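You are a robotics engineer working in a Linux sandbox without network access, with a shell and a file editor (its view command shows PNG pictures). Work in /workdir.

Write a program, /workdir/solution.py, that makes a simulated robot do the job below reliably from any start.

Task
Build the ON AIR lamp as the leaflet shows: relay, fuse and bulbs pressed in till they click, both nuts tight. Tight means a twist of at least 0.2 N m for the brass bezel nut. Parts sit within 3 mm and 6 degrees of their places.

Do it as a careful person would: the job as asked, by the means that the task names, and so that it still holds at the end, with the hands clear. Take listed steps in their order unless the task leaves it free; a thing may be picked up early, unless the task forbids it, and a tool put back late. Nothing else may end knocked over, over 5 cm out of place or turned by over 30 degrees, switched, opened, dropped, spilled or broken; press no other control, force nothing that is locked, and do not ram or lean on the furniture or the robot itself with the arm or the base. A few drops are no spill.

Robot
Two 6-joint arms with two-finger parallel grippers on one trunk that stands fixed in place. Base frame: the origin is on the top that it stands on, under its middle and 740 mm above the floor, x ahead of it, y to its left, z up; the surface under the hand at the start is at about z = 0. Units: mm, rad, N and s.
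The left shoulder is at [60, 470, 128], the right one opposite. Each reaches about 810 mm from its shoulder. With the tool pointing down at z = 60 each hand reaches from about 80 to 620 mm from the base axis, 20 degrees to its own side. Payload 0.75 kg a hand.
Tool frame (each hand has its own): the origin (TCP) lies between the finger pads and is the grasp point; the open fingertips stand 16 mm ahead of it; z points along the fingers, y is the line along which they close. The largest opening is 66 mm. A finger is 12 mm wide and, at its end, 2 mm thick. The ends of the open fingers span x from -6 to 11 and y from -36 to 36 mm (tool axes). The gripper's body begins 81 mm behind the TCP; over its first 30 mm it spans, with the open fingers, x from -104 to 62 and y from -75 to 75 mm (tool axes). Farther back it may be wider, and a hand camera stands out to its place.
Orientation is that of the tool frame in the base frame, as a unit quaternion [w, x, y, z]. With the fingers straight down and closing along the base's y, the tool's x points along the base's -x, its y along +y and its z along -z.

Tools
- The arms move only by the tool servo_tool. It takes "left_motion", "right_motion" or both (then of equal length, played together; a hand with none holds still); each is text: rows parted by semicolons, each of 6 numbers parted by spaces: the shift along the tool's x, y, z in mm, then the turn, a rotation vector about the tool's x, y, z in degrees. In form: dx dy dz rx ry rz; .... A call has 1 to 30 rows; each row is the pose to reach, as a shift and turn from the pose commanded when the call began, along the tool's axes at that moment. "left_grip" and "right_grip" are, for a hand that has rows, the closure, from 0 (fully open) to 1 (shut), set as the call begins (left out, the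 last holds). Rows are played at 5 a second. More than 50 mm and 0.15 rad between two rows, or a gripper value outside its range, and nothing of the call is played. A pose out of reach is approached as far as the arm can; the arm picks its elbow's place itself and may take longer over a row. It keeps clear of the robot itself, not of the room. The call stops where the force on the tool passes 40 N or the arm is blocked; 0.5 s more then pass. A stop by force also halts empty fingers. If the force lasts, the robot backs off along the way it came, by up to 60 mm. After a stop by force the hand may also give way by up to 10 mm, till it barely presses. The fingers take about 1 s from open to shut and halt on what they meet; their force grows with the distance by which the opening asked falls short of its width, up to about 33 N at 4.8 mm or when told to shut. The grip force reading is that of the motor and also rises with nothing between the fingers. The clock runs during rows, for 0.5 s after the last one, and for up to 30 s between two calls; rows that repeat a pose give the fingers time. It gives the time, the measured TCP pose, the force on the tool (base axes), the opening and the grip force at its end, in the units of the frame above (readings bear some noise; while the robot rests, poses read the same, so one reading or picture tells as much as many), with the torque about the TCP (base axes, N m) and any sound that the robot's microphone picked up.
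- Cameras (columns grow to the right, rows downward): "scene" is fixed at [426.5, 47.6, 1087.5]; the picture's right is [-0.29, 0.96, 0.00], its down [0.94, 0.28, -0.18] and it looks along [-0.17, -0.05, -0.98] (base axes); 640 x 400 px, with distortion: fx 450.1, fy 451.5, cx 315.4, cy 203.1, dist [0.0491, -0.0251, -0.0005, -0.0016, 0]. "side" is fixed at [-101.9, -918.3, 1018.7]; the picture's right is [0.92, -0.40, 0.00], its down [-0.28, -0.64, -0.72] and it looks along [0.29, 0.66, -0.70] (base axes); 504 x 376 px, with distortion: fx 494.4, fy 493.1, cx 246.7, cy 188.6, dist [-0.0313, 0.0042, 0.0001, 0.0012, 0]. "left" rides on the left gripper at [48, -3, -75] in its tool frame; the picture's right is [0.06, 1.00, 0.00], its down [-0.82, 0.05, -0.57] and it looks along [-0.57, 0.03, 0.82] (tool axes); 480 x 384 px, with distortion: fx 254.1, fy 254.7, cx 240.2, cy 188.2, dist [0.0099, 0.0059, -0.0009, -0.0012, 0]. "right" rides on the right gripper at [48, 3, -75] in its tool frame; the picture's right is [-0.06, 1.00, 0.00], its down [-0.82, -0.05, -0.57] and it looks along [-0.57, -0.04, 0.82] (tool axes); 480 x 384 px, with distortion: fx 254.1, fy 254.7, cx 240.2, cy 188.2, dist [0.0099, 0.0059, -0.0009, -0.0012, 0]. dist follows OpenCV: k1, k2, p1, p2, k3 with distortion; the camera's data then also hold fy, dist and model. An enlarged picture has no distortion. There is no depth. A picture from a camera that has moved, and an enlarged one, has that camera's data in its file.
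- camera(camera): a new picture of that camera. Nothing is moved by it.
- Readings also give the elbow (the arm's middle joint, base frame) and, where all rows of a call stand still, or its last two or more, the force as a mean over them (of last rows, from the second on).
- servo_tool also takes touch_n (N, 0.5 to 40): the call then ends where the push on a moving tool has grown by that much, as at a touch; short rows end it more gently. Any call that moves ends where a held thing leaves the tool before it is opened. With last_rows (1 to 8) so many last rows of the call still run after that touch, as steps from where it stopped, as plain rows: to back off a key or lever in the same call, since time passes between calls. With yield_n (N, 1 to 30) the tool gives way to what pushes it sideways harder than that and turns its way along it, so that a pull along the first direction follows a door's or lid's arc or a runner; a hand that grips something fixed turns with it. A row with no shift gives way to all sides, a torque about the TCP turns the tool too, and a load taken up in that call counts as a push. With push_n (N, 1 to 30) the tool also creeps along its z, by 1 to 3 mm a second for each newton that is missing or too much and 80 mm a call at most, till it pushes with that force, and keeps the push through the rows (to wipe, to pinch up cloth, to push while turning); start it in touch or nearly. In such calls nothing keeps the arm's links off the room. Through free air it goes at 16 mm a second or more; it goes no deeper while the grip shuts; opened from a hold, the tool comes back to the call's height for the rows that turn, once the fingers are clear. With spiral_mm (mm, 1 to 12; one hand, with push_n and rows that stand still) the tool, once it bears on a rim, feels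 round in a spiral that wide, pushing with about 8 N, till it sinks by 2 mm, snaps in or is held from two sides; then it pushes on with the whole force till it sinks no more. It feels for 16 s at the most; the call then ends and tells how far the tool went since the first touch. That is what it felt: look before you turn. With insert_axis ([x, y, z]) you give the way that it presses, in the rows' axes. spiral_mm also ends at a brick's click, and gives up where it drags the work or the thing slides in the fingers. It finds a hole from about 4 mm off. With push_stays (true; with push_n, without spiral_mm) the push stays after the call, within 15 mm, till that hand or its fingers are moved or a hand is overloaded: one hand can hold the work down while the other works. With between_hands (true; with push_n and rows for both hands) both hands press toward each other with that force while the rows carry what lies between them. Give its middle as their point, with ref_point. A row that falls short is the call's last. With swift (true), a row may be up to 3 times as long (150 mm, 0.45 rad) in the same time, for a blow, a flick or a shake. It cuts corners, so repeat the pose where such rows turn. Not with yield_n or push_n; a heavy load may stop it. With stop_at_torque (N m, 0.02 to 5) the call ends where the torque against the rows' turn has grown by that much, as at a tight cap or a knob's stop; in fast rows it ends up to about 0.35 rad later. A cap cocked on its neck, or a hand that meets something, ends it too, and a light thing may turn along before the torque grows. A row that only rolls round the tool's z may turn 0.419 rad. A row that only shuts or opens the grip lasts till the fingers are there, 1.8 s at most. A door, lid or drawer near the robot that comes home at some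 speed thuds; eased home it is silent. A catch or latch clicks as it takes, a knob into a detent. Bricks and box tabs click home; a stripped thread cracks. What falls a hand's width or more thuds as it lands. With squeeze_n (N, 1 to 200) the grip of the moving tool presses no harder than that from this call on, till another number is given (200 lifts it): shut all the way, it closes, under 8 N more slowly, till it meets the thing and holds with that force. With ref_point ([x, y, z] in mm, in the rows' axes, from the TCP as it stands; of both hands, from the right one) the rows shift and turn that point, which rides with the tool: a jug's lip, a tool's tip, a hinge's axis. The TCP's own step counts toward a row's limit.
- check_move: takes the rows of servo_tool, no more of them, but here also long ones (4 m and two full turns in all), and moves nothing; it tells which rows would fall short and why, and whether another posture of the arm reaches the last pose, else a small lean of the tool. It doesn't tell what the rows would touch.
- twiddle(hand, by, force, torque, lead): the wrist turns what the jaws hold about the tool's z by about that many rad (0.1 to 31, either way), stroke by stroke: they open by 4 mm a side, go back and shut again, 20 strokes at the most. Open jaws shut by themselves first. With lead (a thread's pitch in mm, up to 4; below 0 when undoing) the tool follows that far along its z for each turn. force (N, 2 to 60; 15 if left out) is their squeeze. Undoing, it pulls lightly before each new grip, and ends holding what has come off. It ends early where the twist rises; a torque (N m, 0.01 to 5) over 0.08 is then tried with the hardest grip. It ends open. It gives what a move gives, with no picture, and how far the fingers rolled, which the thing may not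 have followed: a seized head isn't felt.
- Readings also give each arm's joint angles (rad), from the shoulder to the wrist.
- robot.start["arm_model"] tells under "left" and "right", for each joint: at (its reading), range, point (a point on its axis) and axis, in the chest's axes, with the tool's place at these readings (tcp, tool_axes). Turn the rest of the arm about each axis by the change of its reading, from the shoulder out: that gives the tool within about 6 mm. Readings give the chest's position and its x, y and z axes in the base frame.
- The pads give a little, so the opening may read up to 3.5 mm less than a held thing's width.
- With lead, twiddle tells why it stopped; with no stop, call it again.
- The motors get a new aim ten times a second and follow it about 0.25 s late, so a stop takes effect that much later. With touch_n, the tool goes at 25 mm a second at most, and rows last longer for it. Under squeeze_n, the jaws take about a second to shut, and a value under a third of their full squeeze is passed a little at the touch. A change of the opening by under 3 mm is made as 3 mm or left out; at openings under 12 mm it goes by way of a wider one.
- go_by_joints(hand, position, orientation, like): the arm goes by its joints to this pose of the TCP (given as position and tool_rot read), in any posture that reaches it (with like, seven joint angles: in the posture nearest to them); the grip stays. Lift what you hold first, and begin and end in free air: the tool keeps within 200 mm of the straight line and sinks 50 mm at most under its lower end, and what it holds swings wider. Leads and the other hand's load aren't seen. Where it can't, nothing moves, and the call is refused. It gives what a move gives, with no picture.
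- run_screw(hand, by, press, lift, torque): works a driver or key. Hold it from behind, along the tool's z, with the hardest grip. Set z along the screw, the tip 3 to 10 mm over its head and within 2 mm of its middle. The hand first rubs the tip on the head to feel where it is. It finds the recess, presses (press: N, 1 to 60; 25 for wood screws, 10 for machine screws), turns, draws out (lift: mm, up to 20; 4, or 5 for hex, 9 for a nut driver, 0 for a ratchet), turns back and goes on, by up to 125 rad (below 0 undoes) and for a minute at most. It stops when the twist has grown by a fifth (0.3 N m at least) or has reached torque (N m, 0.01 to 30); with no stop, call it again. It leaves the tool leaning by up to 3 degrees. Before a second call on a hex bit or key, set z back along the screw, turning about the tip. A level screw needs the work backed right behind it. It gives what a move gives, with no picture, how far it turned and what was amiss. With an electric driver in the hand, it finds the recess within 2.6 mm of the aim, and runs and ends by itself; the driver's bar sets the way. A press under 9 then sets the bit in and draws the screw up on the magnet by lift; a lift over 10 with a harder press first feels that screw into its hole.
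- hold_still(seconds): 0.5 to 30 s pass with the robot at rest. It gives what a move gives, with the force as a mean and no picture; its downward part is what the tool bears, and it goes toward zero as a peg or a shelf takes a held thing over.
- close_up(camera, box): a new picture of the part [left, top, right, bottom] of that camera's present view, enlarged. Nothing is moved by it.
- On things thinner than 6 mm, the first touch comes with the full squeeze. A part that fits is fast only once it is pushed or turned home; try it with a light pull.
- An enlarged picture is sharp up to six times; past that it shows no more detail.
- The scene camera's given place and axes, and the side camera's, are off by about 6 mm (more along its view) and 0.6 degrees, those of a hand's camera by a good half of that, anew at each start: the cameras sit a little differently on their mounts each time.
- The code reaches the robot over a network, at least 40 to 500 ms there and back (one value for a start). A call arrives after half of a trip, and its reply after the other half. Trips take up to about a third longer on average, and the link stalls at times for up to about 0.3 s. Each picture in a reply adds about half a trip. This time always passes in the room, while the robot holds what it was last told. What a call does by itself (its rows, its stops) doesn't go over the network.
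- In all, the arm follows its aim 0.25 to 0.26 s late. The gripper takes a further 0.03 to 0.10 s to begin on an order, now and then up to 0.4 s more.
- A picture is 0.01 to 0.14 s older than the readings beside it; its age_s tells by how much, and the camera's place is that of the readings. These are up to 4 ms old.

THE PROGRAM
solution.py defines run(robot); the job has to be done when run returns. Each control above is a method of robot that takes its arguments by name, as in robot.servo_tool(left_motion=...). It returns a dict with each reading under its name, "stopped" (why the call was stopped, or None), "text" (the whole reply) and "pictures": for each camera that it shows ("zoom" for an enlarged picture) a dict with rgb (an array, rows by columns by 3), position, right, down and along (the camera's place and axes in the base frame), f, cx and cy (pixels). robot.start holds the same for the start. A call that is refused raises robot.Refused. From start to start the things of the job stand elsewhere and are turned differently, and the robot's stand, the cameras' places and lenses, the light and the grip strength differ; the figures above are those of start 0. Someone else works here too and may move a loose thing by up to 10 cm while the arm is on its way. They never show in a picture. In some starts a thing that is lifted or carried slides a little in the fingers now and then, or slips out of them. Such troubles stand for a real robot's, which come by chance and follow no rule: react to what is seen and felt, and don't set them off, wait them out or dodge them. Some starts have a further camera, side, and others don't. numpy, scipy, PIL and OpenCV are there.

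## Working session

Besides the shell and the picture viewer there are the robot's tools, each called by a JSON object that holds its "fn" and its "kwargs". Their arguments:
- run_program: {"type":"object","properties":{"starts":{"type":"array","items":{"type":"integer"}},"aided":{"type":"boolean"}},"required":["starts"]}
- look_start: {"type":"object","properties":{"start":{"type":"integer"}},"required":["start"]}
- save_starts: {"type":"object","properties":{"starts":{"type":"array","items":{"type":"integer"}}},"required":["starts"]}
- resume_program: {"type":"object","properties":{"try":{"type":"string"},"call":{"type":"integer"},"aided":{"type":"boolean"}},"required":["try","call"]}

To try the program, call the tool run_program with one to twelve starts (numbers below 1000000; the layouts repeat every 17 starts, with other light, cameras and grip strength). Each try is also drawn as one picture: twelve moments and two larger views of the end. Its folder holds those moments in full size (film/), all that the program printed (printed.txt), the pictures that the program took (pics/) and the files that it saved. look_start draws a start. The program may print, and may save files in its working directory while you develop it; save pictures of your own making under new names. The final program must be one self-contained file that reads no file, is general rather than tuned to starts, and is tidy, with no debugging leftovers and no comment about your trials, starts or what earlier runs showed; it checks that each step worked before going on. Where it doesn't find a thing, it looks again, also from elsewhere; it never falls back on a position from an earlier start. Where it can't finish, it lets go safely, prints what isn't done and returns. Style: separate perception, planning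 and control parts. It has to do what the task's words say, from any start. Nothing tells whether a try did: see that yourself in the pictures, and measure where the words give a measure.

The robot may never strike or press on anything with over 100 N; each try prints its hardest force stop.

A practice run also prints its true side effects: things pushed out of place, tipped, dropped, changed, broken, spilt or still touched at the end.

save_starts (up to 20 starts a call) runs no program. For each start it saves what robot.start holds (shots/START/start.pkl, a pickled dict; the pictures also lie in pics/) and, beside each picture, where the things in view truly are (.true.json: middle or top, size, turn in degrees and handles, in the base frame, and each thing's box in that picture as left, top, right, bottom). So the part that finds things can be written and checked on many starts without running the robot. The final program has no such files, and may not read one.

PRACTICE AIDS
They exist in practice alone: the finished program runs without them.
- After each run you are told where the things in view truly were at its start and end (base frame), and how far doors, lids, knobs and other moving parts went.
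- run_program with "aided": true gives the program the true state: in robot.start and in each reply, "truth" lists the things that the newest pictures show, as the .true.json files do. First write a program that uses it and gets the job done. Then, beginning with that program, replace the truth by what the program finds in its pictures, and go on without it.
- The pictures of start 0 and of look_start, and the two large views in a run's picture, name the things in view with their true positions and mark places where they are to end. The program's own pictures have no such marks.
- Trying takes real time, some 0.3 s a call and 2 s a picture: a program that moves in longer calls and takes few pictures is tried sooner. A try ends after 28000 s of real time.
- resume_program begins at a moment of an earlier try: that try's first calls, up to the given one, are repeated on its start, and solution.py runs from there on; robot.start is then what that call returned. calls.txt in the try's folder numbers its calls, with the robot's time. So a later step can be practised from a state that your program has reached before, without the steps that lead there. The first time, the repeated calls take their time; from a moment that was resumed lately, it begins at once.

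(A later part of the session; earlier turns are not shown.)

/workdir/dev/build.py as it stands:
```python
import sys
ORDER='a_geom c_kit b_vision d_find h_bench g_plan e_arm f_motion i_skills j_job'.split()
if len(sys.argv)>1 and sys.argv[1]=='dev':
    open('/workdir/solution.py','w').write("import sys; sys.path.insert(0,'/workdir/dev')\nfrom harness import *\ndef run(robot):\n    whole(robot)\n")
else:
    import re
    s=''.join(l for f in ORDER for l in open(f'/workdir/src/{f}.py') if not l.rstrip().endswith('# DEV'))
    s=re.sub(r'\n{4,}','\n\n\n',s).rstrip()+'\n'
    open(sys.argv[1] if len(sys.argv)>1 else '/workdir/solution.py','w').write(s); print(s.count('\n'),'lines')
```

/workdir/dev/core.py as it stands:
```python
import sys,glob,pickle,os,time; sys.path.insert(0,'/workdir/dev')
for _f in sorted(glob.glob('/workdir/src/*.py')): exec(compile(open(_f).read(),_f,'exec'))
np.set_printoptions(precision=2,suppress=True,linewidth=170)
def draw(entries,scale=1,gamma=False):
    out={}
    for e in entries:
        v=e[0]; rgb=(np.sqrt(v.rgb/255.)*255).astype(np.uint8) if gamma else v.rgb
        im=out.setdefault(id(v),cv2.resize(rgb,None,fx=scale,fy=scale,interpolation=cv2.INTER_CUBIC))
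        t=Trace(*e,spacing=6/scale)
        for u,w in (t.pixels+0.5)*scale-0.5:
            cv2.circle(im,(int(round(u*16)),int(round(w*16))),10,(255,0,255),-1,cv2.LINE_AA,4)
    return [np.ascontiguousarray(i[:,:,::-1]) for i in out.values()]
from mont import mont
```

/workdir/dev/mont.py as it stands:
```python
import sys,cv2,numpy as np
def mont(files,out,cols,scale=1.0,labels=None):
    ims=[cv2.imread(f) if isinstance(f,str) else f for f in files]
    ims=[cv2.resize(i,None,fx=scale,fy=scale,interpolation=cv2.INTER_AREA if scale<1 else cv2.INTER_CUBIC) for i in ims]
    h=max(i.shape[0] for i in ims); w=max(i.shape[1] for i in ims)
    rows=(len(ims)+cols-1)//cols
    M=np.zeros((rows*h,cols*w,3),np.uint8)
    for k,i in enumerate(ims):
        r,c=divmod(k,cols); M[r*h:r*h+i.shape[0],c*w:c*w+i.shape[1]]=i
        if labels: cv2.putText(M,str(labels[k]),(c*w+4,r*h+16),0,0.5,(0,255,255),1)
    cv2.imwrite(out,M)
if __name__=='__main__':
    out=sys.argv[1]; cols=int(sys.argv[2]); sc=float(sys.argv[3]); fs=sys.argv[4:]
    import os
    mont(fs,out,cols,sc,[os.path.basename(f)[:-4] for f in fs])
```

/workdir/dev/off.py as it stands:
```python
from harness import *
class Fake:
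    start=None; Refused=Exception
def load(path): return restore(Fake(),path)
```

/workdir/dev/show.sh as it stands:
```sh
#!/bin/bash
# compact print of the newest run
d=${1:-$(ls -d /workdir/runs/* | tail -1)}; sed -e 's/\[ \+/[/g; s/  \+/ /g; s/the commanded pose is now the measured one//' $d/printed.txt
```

{"fn": "run_program", "kwargs": {"starts": [2006,2007,2008,2010,2012,2016,2017,2018,2019,2020,2021,2022], "aided": true}}

```text
start 2006: the program ran to its end; ended at 1830 s after 1069 calls; force stops 2, the hardest at 52 N; side effects: none; picture: runs/046_start2006/film.png
truly, at the start (base frame, mm): white reflector grid middle [370.0, -65.0, 32.0], turned -90.0 degrees; red letter lens middle [263.0, -352.0, 21.0], turned -14.0 degrees; red letter lens middle [165.0, -181.0, 16.0], turned -85.0 degrees; red letter lens middle [257.0, 288.0, 21.0], turned 73.0 degrees; red letter lens middle [370.0, 227.0, 21.0], turned 77.0 degrees; red letter lens middle [153.0, 124.0, 11.0], turned -88.0 degrees; black lamp bezel middle [463.0, -65.0, 22.0], turned -90.0 degrees; blue tally relay middle [415.0, 353.0, 13.0], turned -59.0 degrees; orange fuse carrier middle [365.0, -278.0, 17.0], turned 142.0 degrees; push-in bulb middle [341.0, 374.0, 9.0], turned -149.0 degrees; push-in bulb middle [348.0, 319.0, 19.0], turned -147.0 degrees; push-in bulb middle [496.0, 319.0, 19.0], turned -119.0 degrees; push-in bulb middle [455.0, -298.0, 18.0], turned 68.0 degrees; push-in bulb middle [475.0, -396.0, 19.0], turned 175.0 degrees; brass bezel nut middle [371.0, -442.0, 17.0], turned -18.0 degrees; brass bezel nut middle [492.0, -332.0, 17.0], turned 176.0 degrees
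truly, at the end (base frame, mm): white reflector grid middle [254.0, -67.0, 48.0], turned -90.0 degrees; red letter lens middle [254.0, 53.0, 71.0], turned 90.0 degrees; red letter lens middle [254.0, 5.0, 71.0], turned 90.0 degrees; red letter lens middle [255.0, -91.0, 71.0], turned -90.0 degrees; red letter lens middle [255.0, -139.0, 71.0], turned 90.0 degrees; red letter lens middle [255.0, -187.0, 71.0], turned -90.0 degrees; black lamp bezel middle [254.0, -66.0, 73.0], turned -90.0 degrees; blue tally relay middle [266.0, -43.0, 35.0], turned 90.0 degrees; orange fuse carrier middle [240.0, -43.0, 33.0], turned -179.0 degrees; push-in bulb middle [254.0, 53.0, 37.0], turned 165.0 degrees; push-in bulb middle [254.0, -91.0, 37.0], turned 150.0 degrees; push-in bulb middle [254.0, 5.0, 37.0], turned 166.0 degrees; push-in bulb middle [254.0, -139.0, 37.0], turned 136.0 degrees; push-in bulb middle [254.0, -187.0, 37.0], turned 153.0 degrees; brass bezel nut middle [254.0, -225.0, 83.0], turned -20.0 degrees; brass bezel nut middle [254.0, 91.0, 83.0], turned -116.0 degrees

start 2007: the program ran to its end; ended at 1843 s after 989 calls; force stops 0; side effects: none; picture: runs/046_start2007/film.png
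truly, at the start (base frame, mm): white reflector grid middle [370.0, 35.0, 32.0], turned -90.0 degrees; red letter lens middle [170.0, -60.0, 17.0], turned -38.0 degrees; red letter lens middle [230.0, -377.0, 17.0], turned 88.0 degrees; red letter lens middle [147.0, 274.0, 11.0], turned 120.0 degrees; red letter lens middle [453.0, 473.0, 11.0], turned -68.0 degrees; red letter lens middle [282.0, 366.0, 21.0], turned -115.0 degrees; black lamp bezel middle [463.0, 35.0, 22.0], turned -90.0 degrees; blue tally relay middle [323.0, 259.0, 19.0], turned -18.0 degrees; orange fuse carrier middle [296.0, -186.0, 17.0], turned 136.0 degrees; push-in bulb middle [477.0, 261.0, 19.0], turned -60.0 degrees; push-in bulb middle [381.0, 459.0, 9.0], turned 60.0 degrees; push-in bulb middle [318.0, 460.0, 9.0], turned -122.0 degrees; push-in bulb middle [307.0, -274.0, 19.0], turned -61.0 degrees; push-in bulb middle [339.0, -359.0, 19.0], turned -146.0 degrees; brass bezel nut middle [504.0, -340.0, 17.0], turned 21.0 degrees; brass bezel nut middle [379.0, -269.0, 17.0], turned 25.0 degrees
truly, at the end (base frame, mm): white reflector grid middle [256.0, 35.0, 48.0], turned -90.0 degrees; red letter lens middle [256.0, 155.0, 71.0], turned -90.0 degrees; red letter lens middle [255.0, 107.0, 71.0], turned -90.0 degrees; red letter lens middle [256.0, 11.0, 71.0], turned -90.0 degrees; red letter lens middle [256.0, -37.0, 71.0], turned -90.0 degrees; red letter lens middle [256.0, -85.0, 71.0], turned -90.0 degrees; black lamp bezel middle [254.0, 36.0, 73.0], turned -90.0 degrees; blue tally relay middle [267.0, 59.0, 35.0], turned 91.0 degrees; orange fuse carrier middle [241.0, 59.0, 32.0], turned -123.0 degrees; push-in bulb middle [255.0, 11.0, 37.0], turned -167.0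 degrees; push-in bulb middle [255.0, -37.0, 37.0], turned -133.0 degrees; push-in bulb middle [255.0, -85.0, 37.0], turned -148.0 degrees; brass bezel nut middle [255.0, -123.0, 83.0], turned -19.0 degrees; brass bezel nut middle [255.0, 193.0, 83.0], turned -174.0 degrees; teal t-shirt middle [319.0, -534.0, 36.0], its own corners (two of the hem, then the upper outer ends) [[395.0, -537.0, 1.0], [312.0, -563.0, 2.0], [292.0, -445.0, 10.0], [374.0, -600.0, 1.0]], the middle of its top edge [236.0, -476.0, 2.0], 17% lying open

start 2008: the program ran to its end; ended at 1782 s after 992 calls; force stops 0; side effects: none; picture: runs/046_start2008/film.png
truly, at the start (base frame, mm): white reflector grid middle [370.0, -65.0, 32.0], turned -90.0 degrees; red letter lens middle [269.0, -392.0, 21.0], turned -108.0 degrees; red letter lens middle [153.0, -226.0, 11.0], turned 171.0 degrees; red letter lens middle [172.0, 202.0, 17.0], turned -177.0 degrees; red letter lens middle [425.0, 352.0, 17.0], turned 66.0 degrees; red letter lens middle [288.0, 238.0, 21.0], turned 121.0 degrees; black lamp bezel middle [463.0, -65.0, 22.0], turned -90.0 degrees; blue tally relay middle [474.0, 215.0, 19.0], turned 177.0 degrees; orange fuse carrier middle [384.0, -290.0, 17.0], turned -148.0 degrees; push-in bulb middle [359.0, 241.0, 19.0], turned -92.0 degrees; push-in bulb middle [301.0, 161.0, 19.0], turned 17.0 degrees; push-in bulb middle [306.0, 364.0, 9.0], turned 145.0 degrees; push-in bulb middle [460.0, -291.0, 19.0], turned -57.0 degrees; push-in bulb middle [488.0, -462.0, 19.0], turned -148.0 degrees; brass bezel nut middle [404.0, -374.0, 17.0], turned -95.0 degrees; brass bezel nut middle [317.0, -297.0, 17.0], turned 134.0 degrees
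truly, at the end (base frame, mm): white reflector grid middle [257.0, -65.0, 48.0], turned -90.0 degrees; red letter lens middle [258.0, 55.0, 71.0], turned -90.0 degrees; red letter lens middle [257.0, 7.0, 71.0], turned -90.0 degrees; red letter lens middle [258.0, -89.0, 71.0], turned -90.0 degrees; red letter lens middle [257.0, -137.0, 71.0], turned -90.0 degrees; red letter lens middle [257.0, -185.0, 71.0], turned -90.0 degrees; black lamp bezel middle [258.0, -64.0, 73.0], turned -90.0 degrees; blue tally relay middle [269.0, -41.0, 35.0], turned 90.0 degrees; orange fuse carrier middle [243.0, -41.0, 32.0], turned -162.0 degrees; push-in bulb middle [257.0, 7.0, 37.0], turned 133.0 degrees; push-in bulb middle [257.0, -89.0, 37.0], turned 92.0 degrees; push-in bulb middle [257.0, 55.0, 37.0], turned -61.0 degrees; push-in bulb middle [257.0, -185.0, 37.0], turned 149.0 degrees; brass bezel nut middle [257.0, -223.0, 83.0], turned -67.0 degrees; brass bezel nut middle [257.0, 93.0, 83.0], turned -51.0 degrees; teal t-shirt middle [319.0, -634.0, 36.0], its own corners (two of the hem, then the upper outer ends) [[395.0, -637.0, 1.0], [312.0, -663.0, 2.0], [292.0, -545.0, 10.0], [374.0, -700.0, 1.0]], the middle of its top edge [236.0, -576.0, 2.0], 17% lying open

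start 2010: the program ran to its end; ended at 2311 s after 1070 calls; force stops 0; side effects: none; picture: runs/046_start2010/film.png
truly, at the start (base frame, mm): white reflector grid middle [370.0, 35.0, 32.0], turned -90.0 degrees; red letter lens middle [170.0, -351.0, 17.0], turned 115.0 degrees; red letter lens middle [285.0, -207.0, 21.0], turned -153.0 degrees; red letter lens middle [265.0, 297.0, 21.0], turned 158.0 degrees; red letter lens middle [330.0, 477.0, 11.0], turned 65.0 degrees; red letter lens middle [165.0, 224.0, 16.0], turned 170.0 degrees; black lamp bezel middle [463.0, 35.0, 22.0], turned -90.0 degrees; blue tally relay middle [424.0, 263.0, 19.0], turned -129.0 degrees; orange fuse carrier middle [428.0, -194.0, 17.0], turned 167.0 degrees; push-in bulb middle [363.0, 370.0, 19.0], turned 19.0 degrees; push-in bulb middle [502.0, 443.0, 14.0], turned 77.0 degrees; push-in bulb middle [402.0, 314.0, 19.0], turned -63.0 degrees; push-in bulb middle [495.0, -249.0, 19.0], turned -169.0 degrees; push-in bulb middle [416.0, -300.0, 19.0], turned -120.0 degrees; brass bezel nut middle [382.0, -341.0, 17.0], turned -72.0 degrees; brass bezel nut middle [493.0, -297.0, 17.0], turned -37.0 degrees
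truly, at the end (base frame, mm): white reflector grid middle [253.0, 34.0, 48.0], turned -90.0 degrees; red letter lens middle [253.0, 155.0, 71.0], turned 90.0 degrees; red letter lens middle [253.0, 107.0, 71.0], turned 90.0 degrees; red letter lens middle [253.0, 11.0, 71.0], turned -90.0 degrees; red letter lens middle [253.0, -37.0, 71.0], turned -90.0 degrees; red letter lens middle [251.0, -85.0, 71.0], turned -90.0 degrees; black lamp bezel middle [252.0, 35.0, 73.0], turned -90.0 degrees; blue tally relay middle [264.0, 59.0, 35.0], turned 90.0 degrees; orange fuse carrier middle [238.0, 59.0, 32.0], turned 154.0 degrees; push-in bulb middle [253.0, 107.0, 37.0], turned -178.0 degrees; push-in bulb middle [253.0, 155.0, 37.0], turned 180.0 degrees; push-in bulb middle [252.0, 11.0, 37.0], turned 142.0 degrees; push-in bulb middle [252.0, -37.0, 37.0], turned 169.0 degrees; push-in bulb middle [252.0, -85.0, 37.0], turned -150.0 degrees; brass bezel nut middle [252.0, -123.0, 83.0], turned -68.0 degrees; brass bezel nut middle [253.0, 193.0, 83.0], turned -156.0 degrees

start 2012: the program ran to its end; ended at 2071 s after 1019 calls; force stops 1, the hardest at 40 N; side effects: none; picture: runs/046_start2012/film.png
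truly, at the start (base frame, mm): white reflector grid middle [370.0, 35.0, 32.0], turned -90.0 degrees; red letter lens middle [269.0, -357.0, 21.0], turned -88.0 degrees; red letter lens middle [220.0, -221.0, 21.0], turned -76.0 degrees; red letter lens middle [153.0, 253.0, 11.0], turned 12.0 degrees; red letter lens middle [391.0, 405.0, 21.0], turned -121.0 degrees; red letter lens middle [200.0, 403.0, 21.0], turned 74.0 degrees; black lamp bezel middle [463.0, 35.0, 22.0], turned -90.0 degrees; blue tally relay middle [372.0, 304.0, 19.0], turned 83.0 degrees; orange fuse carrier middle [433.0, -172.0, 17.0], turned -117.0 degrees; push-in bulb middle [460.0, 467.0, 9.0], turned -73.0 degrees; push-in bulb middle [305.0, 276.0, 19.0], turned -142.0 degrees; push-in bulb middle [434.0, 265.0, 18.0], turned -146.0 degrees; push-in bulb middle [485.0, -167.0, 19.0], turned -110.0 degrees; push-in bulb middle [324.0, -298.0, 19.0], turned -101.0 degrees; brass bezel nut middle [514.0, -293.0, 9.0], turned 107.0 degrees; brass bezel nut middle [390.0, -354.0, 17.0], turned 159.0 degrees
truly, at the end (base frame, mm): white reflector grid middle [256.0, 35.0, 48.0], turned -90.0 degrees; red letter lens middle [257.0, 155.0, 71.0], turned 89.0 degrees; red letter lens middle [256.0, 107.0, 71.0], turned -90.0 degrees; red letter lens middle [256.0, 11.0, 71.0], turned -91.0 degrees; red letter lens middle [255.0, -38.0, 71.0], turned 90.0 degrees; red letter lens middle [255.0, -85.0, 71.0], turned -91.0 degrees; black lamp bezel middle [256.0, 35.0, 73.0], turned -90.0 degrees; blue tally relay middle [268.0, 58.0, 35.0], turned 90.0 degrees; orange fuse carrier middle [242.0, 58.0, 32.0], turned -124.0 degrees; push-in bulb middle [257.0, 154.0, 37.0], turned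 -121.0 degrees; push-in bulb middle [257.0, 106.0, 37.0], turned 179.0 degrees; push-in bulb middle [256.0, 10.0, 37.0], turned 146.0 degrees; push-in bulb middle [256.0, -38.0, 37.0], turned -165.0 degrees; push-in bulb middle [255.0, -86.0, 37.0], turned 179.0 degrees; brass bezel nut middle [257.0, 192.0, 83.0], turned 103.0 degrees; brass bezel nut middle [255.0, -124.0, 83.0], turned 161.0 degrees

start 2016: the program ran to its end; ended at 1745 s after 824 calls; force stops 0; side effects: none; picture: runs/046_start2016/film.png
truly, at the start (base frame, mm): white reflector grid middle [370.0, 35.0, 32.0], turned -90.0 degrees; red letter lens middle [187.0, -345.0, 21.0], turned -64.0 degrees; red letter lens middle [153.0, -179.0, 15.0], turned 142.0 degrees; red letter lens middle [283.0, 289.0, 21.0], turned -176.0 degrees; red letter lens middle [509.0, 445.0, 18.0], turned 139.0 degrees; red letter lens middle [157.0, 285.0, 16.0], turned 111.0 degrees; black lamp bezel middle [463.0, 35.0, 22.0], turned -90.0 degrees; blue tally relay middle [308.0, 473.0, 9.0], turned -178.0 degrees; orange fuse carrier middle [533.0, -363.0, 7.0], turned 60.0 degrees; push-in bulb middle [402.0, 334.0, 19.0], turned 65.0 degrees; push-in bulb middle [303.0, 423.0, 19.0], turned 12.0 degrees; push-in bulb middle [395.0, 476.0, 9.0], turned 110.0 degrees; push-in bulb middle [383.0, -263.0, 19.0], turned -31.0 degrees; push-in bulb middle [376.0, -158.0, 19.0], turned 81.0 degrees; brass bezel nut middle [377.0, -215.0, 17.0], turned 86.0 degrees; brass bezel nut middle [338.0, -256.0, 17.0], turned -96.0 degrees
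truly, at the end (base frame, mm): white reflector grid middle [260.0, 34.0, 48.0], turned -90.0 degrees; red letter lens middle [260.0, 153.0, 71.0], turned -90.0 degrees; red letter lens middle [260.0, 105.0, 71.0], turned 90.0 degrees; red letter lens middle [260.0, 10.0, 71.0], turned -91.0 degrees; red letter lens middle [261.0, -39.0, 71.0], turned 90.0 degrees; red letter lens middle [261.0, -87.0, 71.0], turned -91.0 degrees; black lamp bezel middle [321.0, 25.0, 23.0], turned -90.0 degrees; blue tally relay middle [272.0, 59.0, 35.0], turned 90.0 degrees; orange fuse carrier middle [246.0, 59.0, 32.0], turned -72.0 degrees; push-in bulb middle [260.0, 11.0, 37.0], turned -157.0 degrees; push-in bulb middle [260.0, 107.0, 37.0], turned 150.0 degrees; push-in bulb middle [260.0, 155.0, 37.0], turned -179.0 degrees; push-in bulb middle [260.0, -85.0, 37.0], turned -150.0 degrees; brass bezel nut middle [377.0, -215.0, 17.0], turned 86.0 degrees; brass bezel nut middle [338.0, -256.0, 17.0], turned -96.0 degrees; teal t-shirt middle [319.0, -534.0, 36.0], its own corners (two of the hem, then the upper outer ends) [[395.0, -537.0, 1.0], [312.0, -563.0, 2.0], [291.0, -445.0, 10.0], [374.0, -600.0, 1.0]], the middle of its top edge [236.0, -476.0, 2.0], 17% lying open

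start 2017: the program ran to its end; ended at 2213 s after 1068 calls; force stops 0; side effects: none; picture: runs/046_start2017/film.png
truly, at the start (base frame, mm): white reflector grid middle [370.0, 35.0, 32.0], turned -90.0 degrees; red letter lens middle [167.0, -253.0, 17.0], turned -36.0 degrees; red letter lens middle [189.0, -334.0, 21.0], turned 116.0 degrees; red letter lens middle [157.0, 276.0, 13.0], turned -92.0 degrees; red letter lens middle [321.0, 443.0, 19.0], turned -18.0 degrees; red letter lens middle [214.0, 381.0, 21.0], turned 28.0 degrees; black lamp bezel middle [463.0, 35.0, 22.0], turned -90.0 degrees; blue tally relay middle [441.0, 254.0, 19.0], turned -152.0 degrees; orange fuse carrier middle [380.0, -314.0, 17.0], turned 132.0 degrees; push-in bulb middle [480.0, 392.0, 19.0], turned 46.0 degrees; push-in bulb middle [459.0, 468.0, 9.0], turned -148.0 degrees; push-in bulb middle [391.0, 378.0, 19.0], turned -36.0 degrees; push-in bulb middle [490.0, -331.0, 19.0], turned -129.0 degrees; push-in bulb middle [305.0, -269.0, 19.0], turned -21.0 degrees; brass bezel nut middle [411.0, -244.0, 17.0], turned -152.0 degrees; brass bezel nut middle [499.0, -239.0, 17.0], turned -136.0 degrees
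truly, at the end (base frame, mm): white reflector grid middle [256.0, 32.0, 48.0], turned -90.0 degrees; red letter lens middle [256.0, 152.0, 71.0], turned -90.0 degrees; red letter lens middle [256.0, 104.0, 71.0], turned -90.0 degrees; red letter lens middle [257.0, 9.0, 71.0], turned -90.0 degrees; red letter lens middle [257.0, -39.0, 71.0], turned -90.0 degrees; red letter lens middle [257.0, -87.0, 71.0], turned -90.0 degrees; black lamp bezel middle [257.0, 33.0, 73.0], turned -90.0 degrees; blue tally relay middle [268.0, 56.0, 35.0], turned -89.0 degrees; orange fuse carrier middle [242.0, 56.0, 32.0], turned -121.0 degrees; push-in bulb middle [256.0, 104.0, 37.0], turned -180.0 degrees; push-in bulb middle [255.0, 152.0, 37.0], turned -133.0 degrees; push-in bulb middle [256.0, 8.0, 37.0], turned 132.0 degrees; push-in bulb middle [257.0, -88.0, 37.0], turned 105.0 degrees; push-in bulb middle [256.0, -40.0, 37.0], turned -164.0 degrees; brass bezel nut middle [257.0, -126.0, 83.0], turned -112.0 degrees; brass bezel nut middle [255.0, 190.0, 83.0], turned 176.0 degrees

start 2018: the program ran to its end; ended at 1854 s after 1007 calls; force stops 0; side effects: none; picture: runs/046_start2018/film.png
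truly, at the start (base frame, mm): white reflector grid middle [370.0, 35.0, 32.0], turned -90.0 degrees; red letter lens middle [214.0, -341.0, 21.0], turned -44.0 degrees; red letter lens middle [178.0, -212.0, 19.0], turned 24.0 degrees; red letter lens middle [219.0, 272.0, 21.0], turned -57.0 degrees; red letter lens middle [389.0, 379.0, 21.0], turned 9.0 degrees; red letter lens middle [263.0, 361.0, 21.0], turned 16.0 degrees; black lamp bezel middle [463.0, 35.0, 22.0], turned -90.0 degrees; blue tally relay middle [480.0, 239.0, 19.0], turned -9.0 degrees; orange fuse carrier middle [305.0, -205.0, 17.0], turned 176.0 degrees; push-in bulb middle [445.0, 345.0, 35.0], turned 119.0 degrees; push-in bulb middle [334.0, 264.0, 19.0], turned -82.0 degrees; push-in bulb middle [454.0, 481.0, 9.0], turned -130.0 degrees; push-in bulb middle [497.0, -351.0, 19.0], turned -63.0 degrees; push-in bulb middle [450.0, -358.0, 19.0], turned 154.0 degrees; brass bezel nut middle [503.0, -207.0, 17.0], turned 138.0 degrees; brass bezel nut middle [364.0, -339.0, 17.0], turned 54.0 degrees
truly, at the end (base frame, mm): white reflector grid middle [257.0, 35.0, 48.0], turned -90.0 degrees; red letter lens middle [256.0, 155.0, 71.0], turned -90.0 degrees; red letter lens middle [257.0, 107.0, 71.0], turned -90.0 degrees; red letter lens middle [257.0, 11.0, 71.0], turned -90.0 degrees; red letter lens middle [257.0, -37.0, 71.0], turned -90.0 degrees; red letter lens middle [257.0, -85.0, 71.0], turned -90.0 degrees; black lamp bezel middle [257.0, 34.0, 73.0], turned -90.0 degrees; blue tally relay middle [269.0, 59.0, 35.0], turned -89.0 degrees; orange fuse carrier middle [243.0, 59.0, 32.0], turned -146.0 degrees; push-in bulb middle [257.0, 107.0, 37.0], turned 75.0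 degrees; push-in bulb middle [257.0, 11.0, 37.0], turned -105.0 degrees; push-in bulb middle [257.0, 155.0, 37.0], turned -119.0 degrees; push-in bulb middle [257.0, -37.0, 37.0], turned -165.0 degrees; push-in bulb middle [257.0, -85.0, 37.0], turned 136.0 degrees; brass bezel nut middle [257.0, 193.0, 83.0], turned 10.0 degrees; brass bezel nut middle [257.0, -123.0, 83.0], turned 27.0 degrees

start 2019: the program ran to its end; ended at 2237 s after 1178 calls; force stops 0; side effects: none; picture: runs/046_start2019/film.png
truly, at the start (base frame, mm): white reflector grid middle [370.0, 35.0, 32.0], turned -90.0 degrees; red letter lens middle [253.0, -223.0, 21.0], turned 67.0 degrees; red letter lens middle [229.0, -375.0, 18.0], turned 165.0 degrees; red letter lens middle [264.0, 278.0, 21.0], turned -45.0 degrees; red letter lens middle [345.0, 431.0, 21.0], turned 170.0 degrees; red letter lens middle [145.0, 224.0, 11.0], turned 76.0 degrees; black lamp bezel middle [463.0, 35.0, 22.0], turned -90.0 degrees; blue tally relay middle [427.0, 474.0, 9.0], turned 110.0 degrees; orange fuse carrier middle [336.0, -311.0, 17.0], turned 62.0 degrees; push-in bulb middle [333.0, 363.0, 19.0], turned 59.0 degrees; push-in bulb middle [380.0, 239.0, 19.0], turned 153.0 degrees; push-in bulb middle [484.0, 262.0, 19.0], turned 65.0 degrees; push-in bulb middle [317.0, -179.0, 19.0], turned 176.0 degrees; push-in bulb middle [351.0, -407.0, 8.0], turned 96.0 degrees; brass bezel nut middle [388.0, -199.0, 17.0], turned -150.0 degrees; brass bezel nut middle [296.0, -358.0, 17.0], turned 22.0 degrees
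truly, at the end (base frame, mm): white reflector grid middle [251.0, 34.0, 48.0], turned -89.0 degrees; red letter lens middle [250.0, 154.0, 71.0], turned 91.0 degrees; red letter lens middle [251.0, 107.0, 71.0], turned -89.0 degrees; red letter lens middle [252.0, 11.0, 71.0], turned -89.0 degrees; red letter lens middle [253.0, -38.0, 71.0], turned -89.0 degrees; red letter lens middle [253.0, -85.0, 71.0], turned -89.0 degrees; black lamp bezel middle [253.0, 34.0, 73.0], turned -89.0 degrees; blue tally relay middle [264.0, 58.0, 35.0], turned -89.0 degrees; push-in bulb middle [250.0, 154.0, 37.0], turned -165.0 degrees; push-in bulb middle [252.0, 10.0, 37.0], turned 166.0 degrees; push-in bulb middle [251.0, 106.0, 37.0], turned -176.0 degrees; push-in bulb middle [253.0, -38.0, 37.0], turned -132.0 degrees; push-in bulb middle [254.0, -86.0, 37.0], turned -44.0 degrees; brass bezel nut middle [250.0, 192.0, 83.0], turned 106.0 degrees; brass bezel nut middle [254.0, -124.0, 83.0], turned 27.0 degrees; teal t-shirt middle [319.0, -534.0, 36.0], its own corners (two of the hem, then the upper outer ends) [[395.0, -537.0, 1.0], [312.0, -563.0, 2.0], [292.0, -445.0, 10.0], [374.0, -600.0, 1.0]], the middle of its top edge [236.0, -476.0, 2.0], 17% lying open

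start 2020: the program ran to its end; ended at 2262 s after 1086 calls; force stops 0; side effects: none; picture: runs/046_start2020/film.png
truly, at the start (base frame, mm): white reflector grid middle [370.0, 35.0, 32.0], turned -90.0 degrees; red letter lens middle [284.0, -181.0, 21.0], turned 82.0 degrees; red letter lens middle [162.0, -147.0, 16.0], turned -154.0 degrees; red letter lens middle [146.0, 247.0, 11.0], turned 110.0 degrees; red letter lens middle [314.0, 453.0, 17.0], turned 117.0 degrees; red letter lens middle [206.0, 386.0, 21.0], turned 110.0 degrees; black lamp bezel middle [463.0, 35.0, 22.0], turned -90.0 degrees; blue tally relay middle [347.0, 344.0, 19.0], turned 48.0 degrees; orange fuse carrier middle [487.0, -168.0, 17.0], turned -151.0 degrees; push-in bulb middle [326.0, 280.0, 19.0], turned 111.0 degrees; push-in bulb middle [501.0, 347.0, 19.0], turned -19.0 degrees; push-in bulb middle [492.0, 425.0, 19.0], turned 72.0 degrees; push-in bulb middle [290.0, -399.0, 9.0], turned 56.0 degrees; push-in bulb middle [388.0, -188.0, 19.0], turned -131.0 degrees; brass bezel nut middle [514.0, -281.0, 9.0], turned 178.0 degrees; brass bezel nut middle [349.0, -336.0, 17.0], turned 90.0 degrees
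truly, at the end (base frame, mm): white reflector grid middle [258.0, 35.0, 48.0], turned -90.0 degrees; red letter lens middle [258.0, 155.0, 71.0], turned 90.0 degrees; red letter lens middle [258.0, 107.0, 71.0], turned 90.0 degrees; red letter lens middle [258.0, 11.0, 71.0], turned -90.0 degrees; red letter lens middle [258.0, -37.0, 71.0], turned -90.0 degrees; red letter lens middle [258.0, -86.0, 71.0], turned -90.0 degrees; black lamp bezel middle [259.0, 35.0, 73.0], turned -90.0 degrees; blue tally relay middle [270.0, 59.0, 35.0], turned 90.0 degrees; orange fuse carrier middle [244.0, 59.0, 32.0], turned 154.0 degrees; push-in bulb middle [258.0, 11.0, 37.0], turned -136.0 degrees; push-in bulb middle [258.0, 107.0, 37.0], turned 150.0 degrees; push-in bulb middle [258.0, 155.0, 37.0], turned -166.0 degrees; push-in bulb middle [258.0, -85.0, 37.0], turned -1.0 degrees; push-in bulb middle [258.0, -37.0, 37.0], turned -178.0 degrees; brass bezel nut middle [258.0, 193.0, 83.0], turned -116.0 degrees; brass bezel nut middle [258.0, -123.0, 83.0], turned 83.0 degrees

start 2021: the program ran to its end; ended at 1986 s after 1020 calls; force stops 0; side effects: none; picture: runs/046_start2021/film.png
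truly, at the start (base frame, mm): white reflector grid middle [370.0, 35.0, 32.0], turned -90.0 degrees; red letter lens middle [147.0, -287.0, 11.0], turned 169.0 degrees; red letter lens middle [212.0, -207.0, 21.0], turned -11.0 degrees; red letter lens middle [159.0, 211.0, 13.0], turned 93.0 degrees; red letter lens middle [420.0, 491.0, 11.0], turned 130.0 degrees; red letter lens middle [231.0, 352.0, 21.0], turned 79.0 degrees; black lamp bezel middle [463.0, 35.0, 22.0], turned -90.0 degrees; blue tally relay middle [374.0, 431.0, 19.0], turned -44.0 degrees; orange fuse carrier middle [324.0, -202.0, 17.0], turned 170.0 degrees; push-in bulb middle [359.0, 485.0, 9.0], turned 3.0 degrees; push-in bulb middle [450.0, 260.0, 19.0], turned -50.0 degrees; push-in bulb middle [312.0, 489.0, 9.0], turned -107.0 degrees; push-in bulb middle [339.0, -406.0, 9.0], turned 96.0 degrees; push-in bulb middle [314.0, -311.0, 19.0], turned -61.0 degrees; brass bezel nut middle [372.0, -169.0, 17.0], turned 130.0 degrees; brass bezel nut middle [398.0, -371.0, 12.0], turned -44.0 degrees
truly, at the end (base frame, mm): white reflector grid middle [256.0, 36.0, 48.0], turned -90.0 degrees; red letter lens middle [255.0, 156.0, 71.0], turned 90.0 degrees; red letter lens middle [256.0, 108.0, 71.0], turned 90.0 degrees; red letter lens middle [256.0, 12.0, 71.0], turned -90.0 degrees; red letter lens middle [256.0, -36.0, 71.0], turned 90.0 degrees; red letter lens middle [256.0, -83.0, 71.0], turned -90.0 degrees; black lamp bezel middle [255.0, 36.0, 73.0], turned -90.0 degrees; blue tally relay middle [267.0, 60.0, 35.0], turned 90.0 degrees; orange fuse carrier middle [241.0, 60.0, 32.0], turned -122.0 degrees; push-in bulb middle [255.0, 108.0, 37.0], turned 120.0 degrees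; push-in bulb middle [256.0, 12.0, 37.0], turned -135.0 degrees; push-in bulb middle [255.0, 156.0, 37.0], turned -119.0 degrees; push-in bulb middle [256.0, -84.0, 37.0], turned 63.0 degrees; push-in bulb middle [256.0, -36.0, 37.0], turned -168.0 degrees; brass bezel nut middle [255.0, 194.0, 83.0], turned -7.0 degrees; brass bezel nut middle [256.0, -122.0, 83.0], turned 142.0 degrees

start 2022: the program ran to its end; ended at 2739 s after 1557 calls; force stops 0; side effects: none; picture: runs/046_start2022/film.png
truly, at the start (base frame, mm): white reflector grid middle [370.0, -65.0, 32.0], turned -90.0 degrees; red letter lens middle [280.0, -432.0, 21.0], turned -13.0 degrees; red letter lens middle [200.0, -417.0, 21.0], turned 93.0 degrees; red letter lens middle [170.0, 166.0, 17.0], turned -177.0 degrees; red letter lens middle [468.0, 341.0, 19.0], turned 62.0 degrees; red letter lens middle [151.0, 90.0, 11.0], turned 24.0 degrees; black lamp bezel middle [463.0, -65.0, 22.0], turned -90.0 degrees; blue tally relay middle [385.0, 201.0, 19.0], turned 83.0 degrees; orange fuse carrier middle [539.0, -411.0, 7.0], turned 72.0 degrees; push-in bulb middle [345.0, 197.0, 19.0], turned 168.0 degrees; push-in bulb middle [329.0, 327.0, 19.0], turned 151.0 degrees; push-in bulb middle [418.0, 148.0, 19.0], turned -170.0 degrees; push-in bulb middle [417.0, -430.0, 19.0], turned -170.0 degrees; push-in bulb middle [398.0, -477.0, 11.0], turned -112.0 degrees; brass bezel nut middle [287.0, -292.0, 17.0], turned 99.0 degrees; brass bezel nut middle [381.0, -377.0, 17.0], turned 118.0 degrees
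truly, at the end (base frame, mm): white reflector grid middle [259.0, -65.0, 48.0], turned -91.0 degrees; red letter lens middle [261.0, 55.0, 71.0], turned -91.0 degrees; red letter lens middle [261.0, 7.0, 71.0], turned -91.0 degrees; red letter lens middle [259.0, -90.0, 71.0], turned -91.0 degrees; red letter lens middle [259.0, -137.0, 71.0], turned -91.0 degrees; red letter lens middle [258.0, -185.0, 71.0], turned -91.0 degrees; black lamp bezel middle [260.0, -65.0, 73.0], turned -91.0 degrees; blue tally relay middle [272.0, -42.0, 35.0], turned 89.0 degrees; orange fuse carrier middle [246.0, -41.0, 32.0], turned 18.0 degrees; push-in bulb middle [261.0, 6.0, 37.0], turned 150.0 degrees; push-in bulb middle [261.0, 54.0, 37.0], turned -119.0 degrees; push-in bulb middle [260.0, -90.0, 37.0], turned 120.0 degrees; push-in bulb middle [259.0, -138.0, 37.0], turned -166.0 degrees; push-in bulb middle [258.0, -186.0, 37.0], turned -180.0 degrees; brass bezel nut middle [262.0, 92.0, 83.0], turned 82.0 degrees; brass bezel nut middle [258.0, -224.0, 83.0], turned 116.0 degrees
```

```bash
cd /workdir; python dev/build.py; cat dev/sum.sh; bash dev/sum.sh 046 | cut -c1-260; cat /tmp/virt1.txt | cut -c1-300
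```

```text
2651 lines
#!/bin/bash
for d in /workdir/runs/$1_*; do echo "== ${d##*/}"; bash /workdir/dev/show.sh $d | grep -E "Setback|LAMP|left the tool|limit|While|real|Not done|built|no click|tight|Trace|Error|pressed|crack|thud" | sed 's/stopped in row//; s/servo_tool//; s/(the readings are from after the stop)//; s/Setback: /S: /' | cut -c1-150 | uniq -c | sed 's/^ *1 //'; done
== 046_start2006
 [365 ]  5 (right hand): the force on the tool passed its limit at 41 N ;  
 [367 ]  5 (right hand): the force on the tool passed its limit at 52 N ;  
 pressed 12 [0.97 0.76 0.32] [0.1 0.4 10.3]
 pressed 18 [1.45 0.42 0.13] [-1.8 -2.9 16.5]
 pressed 24 [1.38 0.42 -0.96] [1.4 2.2 21.4]
 LAMP MOVED [-1.07 -2.68 0. 0. 0. 0.4 ]
 tight [0. 0.21 0.26 0.28 0.36] [0.21 0.21 0.29 0.35]
 tight [0. -0.02 -0. 0.18 0.25 0.25 0.26 0.26 0.26 0.28 0.31 0.36] [0. 0. 0.12 0.24 0.23 0.21 0.22 0.25 0.27 0.28 0.32]
The lamp is built.
real 2772 cpu 151
== 046_start2007
S: the relay is not where it was seen.
 tight [0. 0.22 0.38] [0.24 0.33]
 tight [0. 0.29 0.34] [0.28 0.29]
The lamp is built.
real 2698 cpu 137
== 046_start2008
 tight [0. 0.37] [0.38]
 tight [0. 0.28 0.28 0.32] [0.29 0.28 0.33]
The lamp is built.
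real 2647 cpu 141
== 046_start2010
 LAMP MOVED [-1.33 0.24 0. 0. 0. 0.48]
 tight [0. 0.23 0.19 0.3 0.31 0.32] [0.27 0.2 0.32 0.25 0.32]
 LAMP MOVED [-1.26 -0.42 0. 0. 0. -0.46]
 tight [0. 0.3 0.26 0.3 0.35] [0.24 0.27 0.31 0.35]
The lamp is built.
real 3232 cpu 161
== 046_start2012
 [1514 ]  2 (left hand): the force on the tool passed its limit at 40 N ;  
 tight [0. 0.16 0.29 0.27 0.36] [0.22 0.31 0.32 0.37]
 LAMP MOVED [-1.57 -0.86 0. 0. 0. -0.56]
 tight [0. 0.21 0.31 0.35] [0.2 0.32 0.36]
The lamp is built.
real 2871 cpu 140
== 046_start2016
S: the lens A has slipped out of the fingers.
S: the lens R is not where it was seen.
 [1630 ]  12 (left hand): the held thing left the tool;  
S: the arm was stopped:  12 (left hand): the held thing left the tool; .
S: the bezel is not where it was seen.
      5 S: the bezel cannot be looked at.
ck 824 Not done: bezel, nut, nut.
real 2095 cpu 138
== 046_start2017
 pressed 12 [0.6 0.17 -1.48] [1.5 1.5 14.3]
 pressed 18 [0.15 -0.46 -2.38] [-0.6 0. 17.9]
 LAMP MOVED [-1.36 -3.06 0. 0. 0. 0.5 ]
 tight [0. 0.24 0.26 0.3 0.18 0.31 0.33] [0.21 0.27 0.25 0.14 0.35 0.33]
 tight [0. 0.27 0.33 0.29 0.37 0.37] [0.23 0.23 0.24 0.26 0.32]
The lamp is built.
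real 3169 cpu 149
== 046_start2018
S: the bulb is not where it was seen.
 tight [0. 0.34] [0.31]
 tight [0. 0.26 0.26 0.34] [0.25 0.26 0.35]
The lamp is built.
real 2752 cpu 168
== 046_start2019
S: the bulb is not in its seat.
      2 S: there is no free way for the arm.
 LAMP MOVED [-1.3 -2.54 0. 0. 0. 0.48]
 LAMP MOVED [-1.51 1.3 0. 0. 0. 0.53]
 not tight [0. 0.24 0.24 0.24 0.29 0.26 0.29] [0.21 0.23 0.23 0.27 0.26 0.3 ]
 tight [0. 0.2 0.31 0.46] [0.2 0.32 0.42]
 [2001 ]  6 (right hand): the held thing left the tool;  
S: the arm was stopped:  6 (right hand): the held thing left the tool; .
 LAMP MOVED [-1.5 -0.44 0. 0. 0. -0.55]
 tight [0. 0.28 0.32] [0.3 0.3]
The lamp is built.
real 3274 cpu 202
== 046_start2020
S: the bulb is not in the fingers as it was taken.
 [1383 ] heard: thud |  6 (right hand): the held thing left the tool;  
S: the arm was stopped:  6 (right hand): the held thing left the tool; .
 tight [0. 0.24 0.37] [0.24 0.37]
 not tight [0. 0.14] [0.08]
 tight [0. 0.24 0.31 0.41] [0.18 0.26 0.33]
The lamp is built.
real 3209 cpu 168
== 046_start2021
S: the bulb is not where it was seen.
 tight [0. 0.27 0.29 0.33] [0.21 0.33 0.36]
 not tight [0. 0.1] [0.03]
 tight [0. 0.4] [0.32]
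The lamp is built.
real 2838 cpu 159
== 046_start2022
 cal 0.4/0.17(0.98,218)S: the bulb has been moved.
      4 S: the bulb cannot be put down as it is held.
 tight [0. 0.25 0.25 0.31 0.27 0.33] [0.26 0.24 0.28 0.3 0.36]
 tight [0. 0.31 0.35] [0.34 0.35]
The lamp is built.
real 4105 cpu 223
bash: line 250: setsid: command not found
```

```bash
cd /workdir; export OMP_NUM_THREADS=1 OPENBLAS_NUM_THREADS=1; (nohup nice -n 19 python dev/virt.py 2 400 > /tmp/virt1.txt 2>&1 &) ; bash dev/show.sh runs/046_start2016 | grep -A60 "SEAT bezel" | cut -c1-200 | head -50; ls runs/046_start2016/fit*jpg | tail -5; ls runs/046_start2016/pics/*png | tail -60 | xargs -n1 basename | tr '\n' ' '
```

```text
ck 730 SEAT bezel [0. 0.] t=1591
 #79 examine bezel score 0.98 moved [-0.5 -0.4 3.7] [-0.9 1. -0.1] cal 0.3/0.06(0.98,222)
 plan bezel: left lean 25B w58 gap 7 G[0.3 0. 20.8] cost 0.2+1.0+0.0 
 #80 hover bezel score 0.96 moved [0.1 -0. 0.1] [-0. -0.2 0. ] cal 0.1/0.08(0.99,144)
 grasp off [0.12 -0.36 0.34] closed 57.4 58
 #81 in hand bezel score 0.91 moved [0.6 -0. 1. ] [0.3 0. -0.1] cal 0.1/0.02(1.00,30)
 [1630 servo_tool] stopped in row 12 (left hand): the held thing left the tool;  
 resume True [0.01 -0.18 0.16]
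Setback: the arm was stopped: stopped in row 12 (left hand): the held thing left the tool; .
ck 756 frame grid 0.84 [0.67 -0.91 1.37 0.08 0.02 0.3 ]
 frame bezel 0.51 [-144.11 38.89 0.43 0.21 0.02 177.28]
 survey: be[59,39] nu[,,78,-291] nu[,117,-250]
SEAT bezel [0. 0.] t=1643
 #82 examine bezel score 0.45 moved [-2.1 0.5 -2.8] [-0.4 0.5 0.2] cal 0.2/0.07(0.83,59)
Setback: the bezel is not where it was seen.
ck 777 frame grid 0.84 [0.68 -0.9 1.36 0.09 0.01 0.3 ]
 frame bezel 0.56 [60.38 38.93 -0.22 0.13 -0.07 -176.86]
 survey: be[-3,,3] nu[,,78,-291] nu[,117,-250]
SEAT bezel [0. 0.] t=1701
Setback: the bezel cannot be looked at.
ck 788 frame grid 0.84 [0.67 -0.9 1.36 0.1 0.01 0.3 ]
 frame bezel 0.6 [-0.45 1.18 -0.54 -0.39 -0.28 -3.27]
 survey: be[-4,,4] nu[,,78,-291] nu[,117,-250]
SEAT bezel [0. 0.] t=1710
Setback: the bezel cannot be looked at.
ck 797 frame grid 0.84 [0.67 -0.9 1.35 0.09 0.01 0.3 ]
 frame bezel 0.83 [-0.89 0.32 -0.8 -0.05 -0.1 5.14]
 survey: be[-5,,4] nu[,,78,-291] nu[,117,-250]
SEAT bezel [0. 0.] t=1719
Setback: the bezel cannot be looked at.
ck 806 frame grid 0.84 [0.67 -0.91 1.36 0.08 0.01 0.3 ]
 frame bezel 0.85 [1.25 -1.47 -0.53 -0.21 0.03 -0.51]
 survey: be[-3,,3] nu[,,78,-291] nu[,117,-250]
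SEAT bezel [0. 0.] t=1729
Setback: the bezel cannot be looked at.
ck 815 frame grid 0.84 [0.67 -0.9 1.36 0.09 0.01 0.3 ]
 frame bezel 0.81 [0.38 0.06 -0.12 -0.05 0.01 -0.25]
 survey: be[-3,,3] nu[,,78,-291] nu[,117,-250]
SEAT bezel [0. 0.] t=1737
Setback: the bezel cannot be looked at.
ck 824 Not done: bezel, nut, nut.
real 2095 cpu 138
 
runs/046_start2016/fit059a.jpg
runs/046_start2016/fit072a.jpg
runs/046_start2016/fit072b.jpg
runs/046_start2016/fit082a.jpg
runs/046_start2016/fit082b.jpg
737_zoom.png 738_zoom.png 739_zoom.png 740_zoom.png 744_left.png 748_left.png 752_left.png 763_left.png 767_left.png 780_left.png 788_left.png 791_left.png 794_left.png 797_left.png 809_left.png 817_scene.png 818_zoom.png 819_zoom.png 820_zoom.png 821_zoom.png 822_zoom.png 823_zoom.png 827_left.png 830_left.png 834_left.png 839_scene.png 840_zoom.png 841_zoom.png 842_zoom.png 843_zoom.png 844_zoom.png 845_zoom.png 848_scene.png 849_zoom.png 850_zoom.png 851_zoom.png 852_zoom.png 853_zoom.png 854_zoom.png 857_scene.png 858_zoom.png 859_zoom.png 860_zoom.png 861_zoom.png 862_zoom.png 863_zoom.png 866_scene.png 867_zoom.png 868_zoom.png 869_zoom.png 870_zoom.png 871_zoom.png 872_zoom.png 875_scene.png 876_zoom.png 877_zoom.png 878_zoom.png 879_zoom.png 880_zoom.png 881_zoom.png 
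```

View /workdir/runs/046_start2016/film.png

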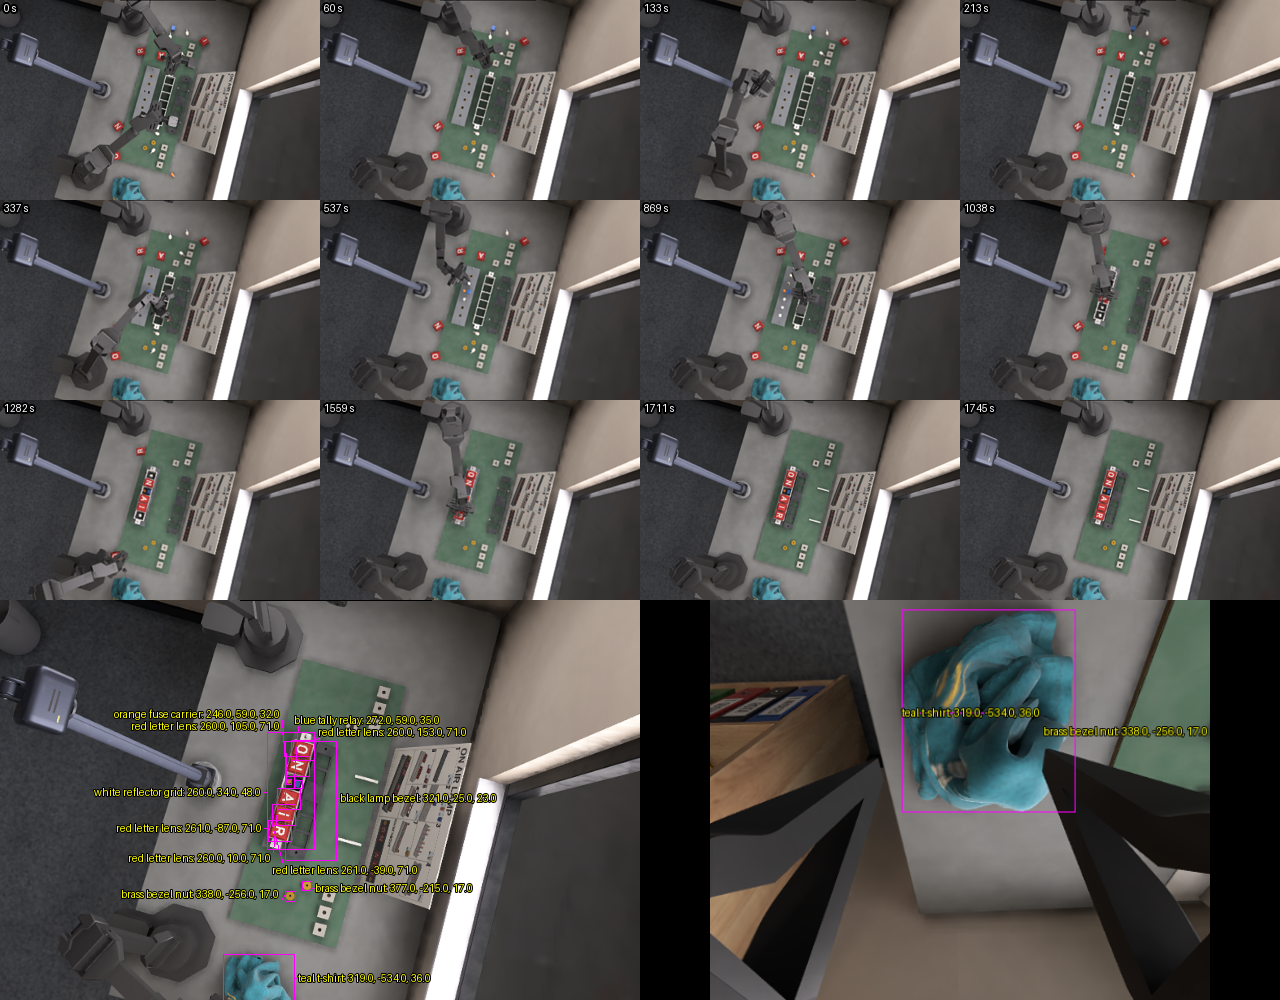

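```bash
cd /workdir; P=runs/046_start2016/pics; python dev/mont.py /tmp/m.png 3 1 $P/827_left.png $P/830_left.png $P/834_left.png $P/819_zoom.png $P/820_zoom.png $P/821_zoom.png; for d in runs/03[0-4]_* runs/04[06]_*; do bash dev/show.sh $d | awk -v d=${d##*/} '/SEAT/{s=$0; sub(/.*SEAT /,"",s)} /#[0-9]+ /{l=$2" "$3} /left the tool;|slipped out|not in the fingers as|cannot be put down/{ if ($0 !~ /Setback: the arm was/) print d, s, "| after", l, "|", substr($0,1,70)}'; done; ls -d runs/03[0-4]_* runs/04[06]_* | wc -l
```

```text
030_start10 nut [0. -158.] t=1418 | after inspect nut |  [1602 servo_tool] stopped in row 3 (right hand): the held thing left 
030_start11 grid [0. 0.] t=949 | after hover grid |  [998 servo_tool] stopped in row 6 (left hand): the held thing left th
030_start11 nut [0. 158.] t=1594 | after inspect nut |  [1880 servo_tool] stopped in row 3 (left hand): the held thing left t
030_start3 nut [0. -158.] t=1559 | after inspect nut |  [1783 servo_tool] stopped in row 4 (right hand): the held thing left 
030_start7 nut [0. 158.] t=1348 | after inspect nut |  [1574 servo_tool] stopped in row 4 (left hand): the held thing left t
030_start7 nut [0. 158.] t=1348 | after inspect nut |  [1604 servo_tool] stopped in row 4 (left hand): the held thing left t
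030_start7 nut [0. -158.] t=1698 | after inspect nut |  [1881 servo_tool] stopped in row 7 (right hand): the held thing left 
032_start15 bulb [0. 72.] t=930 | after in hand | Setback: the bulb cannot be put down as it is held.
032_start5 nut [0. 158.] t=1252 | after hover nut | Setback: the nut has slipped out of the fingers.
033_start34 nut [0. 158.] t=1553 | after in hand |  [1596 servo_tool] stopped in row 6 (right hand): the held thing left 
033_start50 nut [0. 158.] t=1292 | after hover nut |  [1325 servo_tool] stopped in row 6 (right hand): the held thing left 
033_start50 nut [0. -158.] t=1602 | after hover nut |  [1645 servo_tool] stopped in row 6 (right hand): the held thing left 
033_start50 nut [0. -158.] t=1654 | after hover nut |  [1694 servo_tool] stopped in row 6 (right hand): the held thing left 
034_start60 relay [12. 24.] t=169 | after in hand | Setback: the relay cannot be put down as it is held.
034_start65 nut [0. -158.] t=1929 | after hover nut |  [1976 servo_tool] stopped in row 6 (right hand): the held thing left 
040_start70 bezel [0. 0.] t=1268 | after hover bezel |  [1293 servo_tool] stopped in row 6 (right hand): the held thing left 
046_start2016 lens A [0. -24.] t=926 | after hover lens | Setback: the lens A has slipped out of the fingers.
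046_start2016 bezel [0. 0.] t=1591 | after in hand |  [1630 servo_tool] stopped in row 12 (left hand): the held thing left 
046_start2019 nut [0. -158.] t=1957 | after in hand |  [2001 servo_tool] stopped in row 6 (right hand): the held thing left 
046_start2020 bulb [0. -24.] t=359 | after in hand | Setback: the bulb is not in the fingers as it was taken.
046_start2020 lens O [0. 120.] t=1335 | after in hand |  [1383 servo_tool] heard: thud | stopped in row 6 (right hand): the he
046_start2022 bulb [0. 72.] t=601 | after in hand | Setback: the bulb cannot be put down as it is held.
046_start2022 bulb [0. 72.] t=799 | after in hand | Setback: the bulb cannot be put down as it is held.
046_start2022 bulb [0. 72.] t=1364 | after in hand | Setback: the bulb cannot be put down as it is held.
046_start2022 bulb [0. 72.] t=1550 | after in hand | Setback: the bulb cannot be put down as it is held.
57
```

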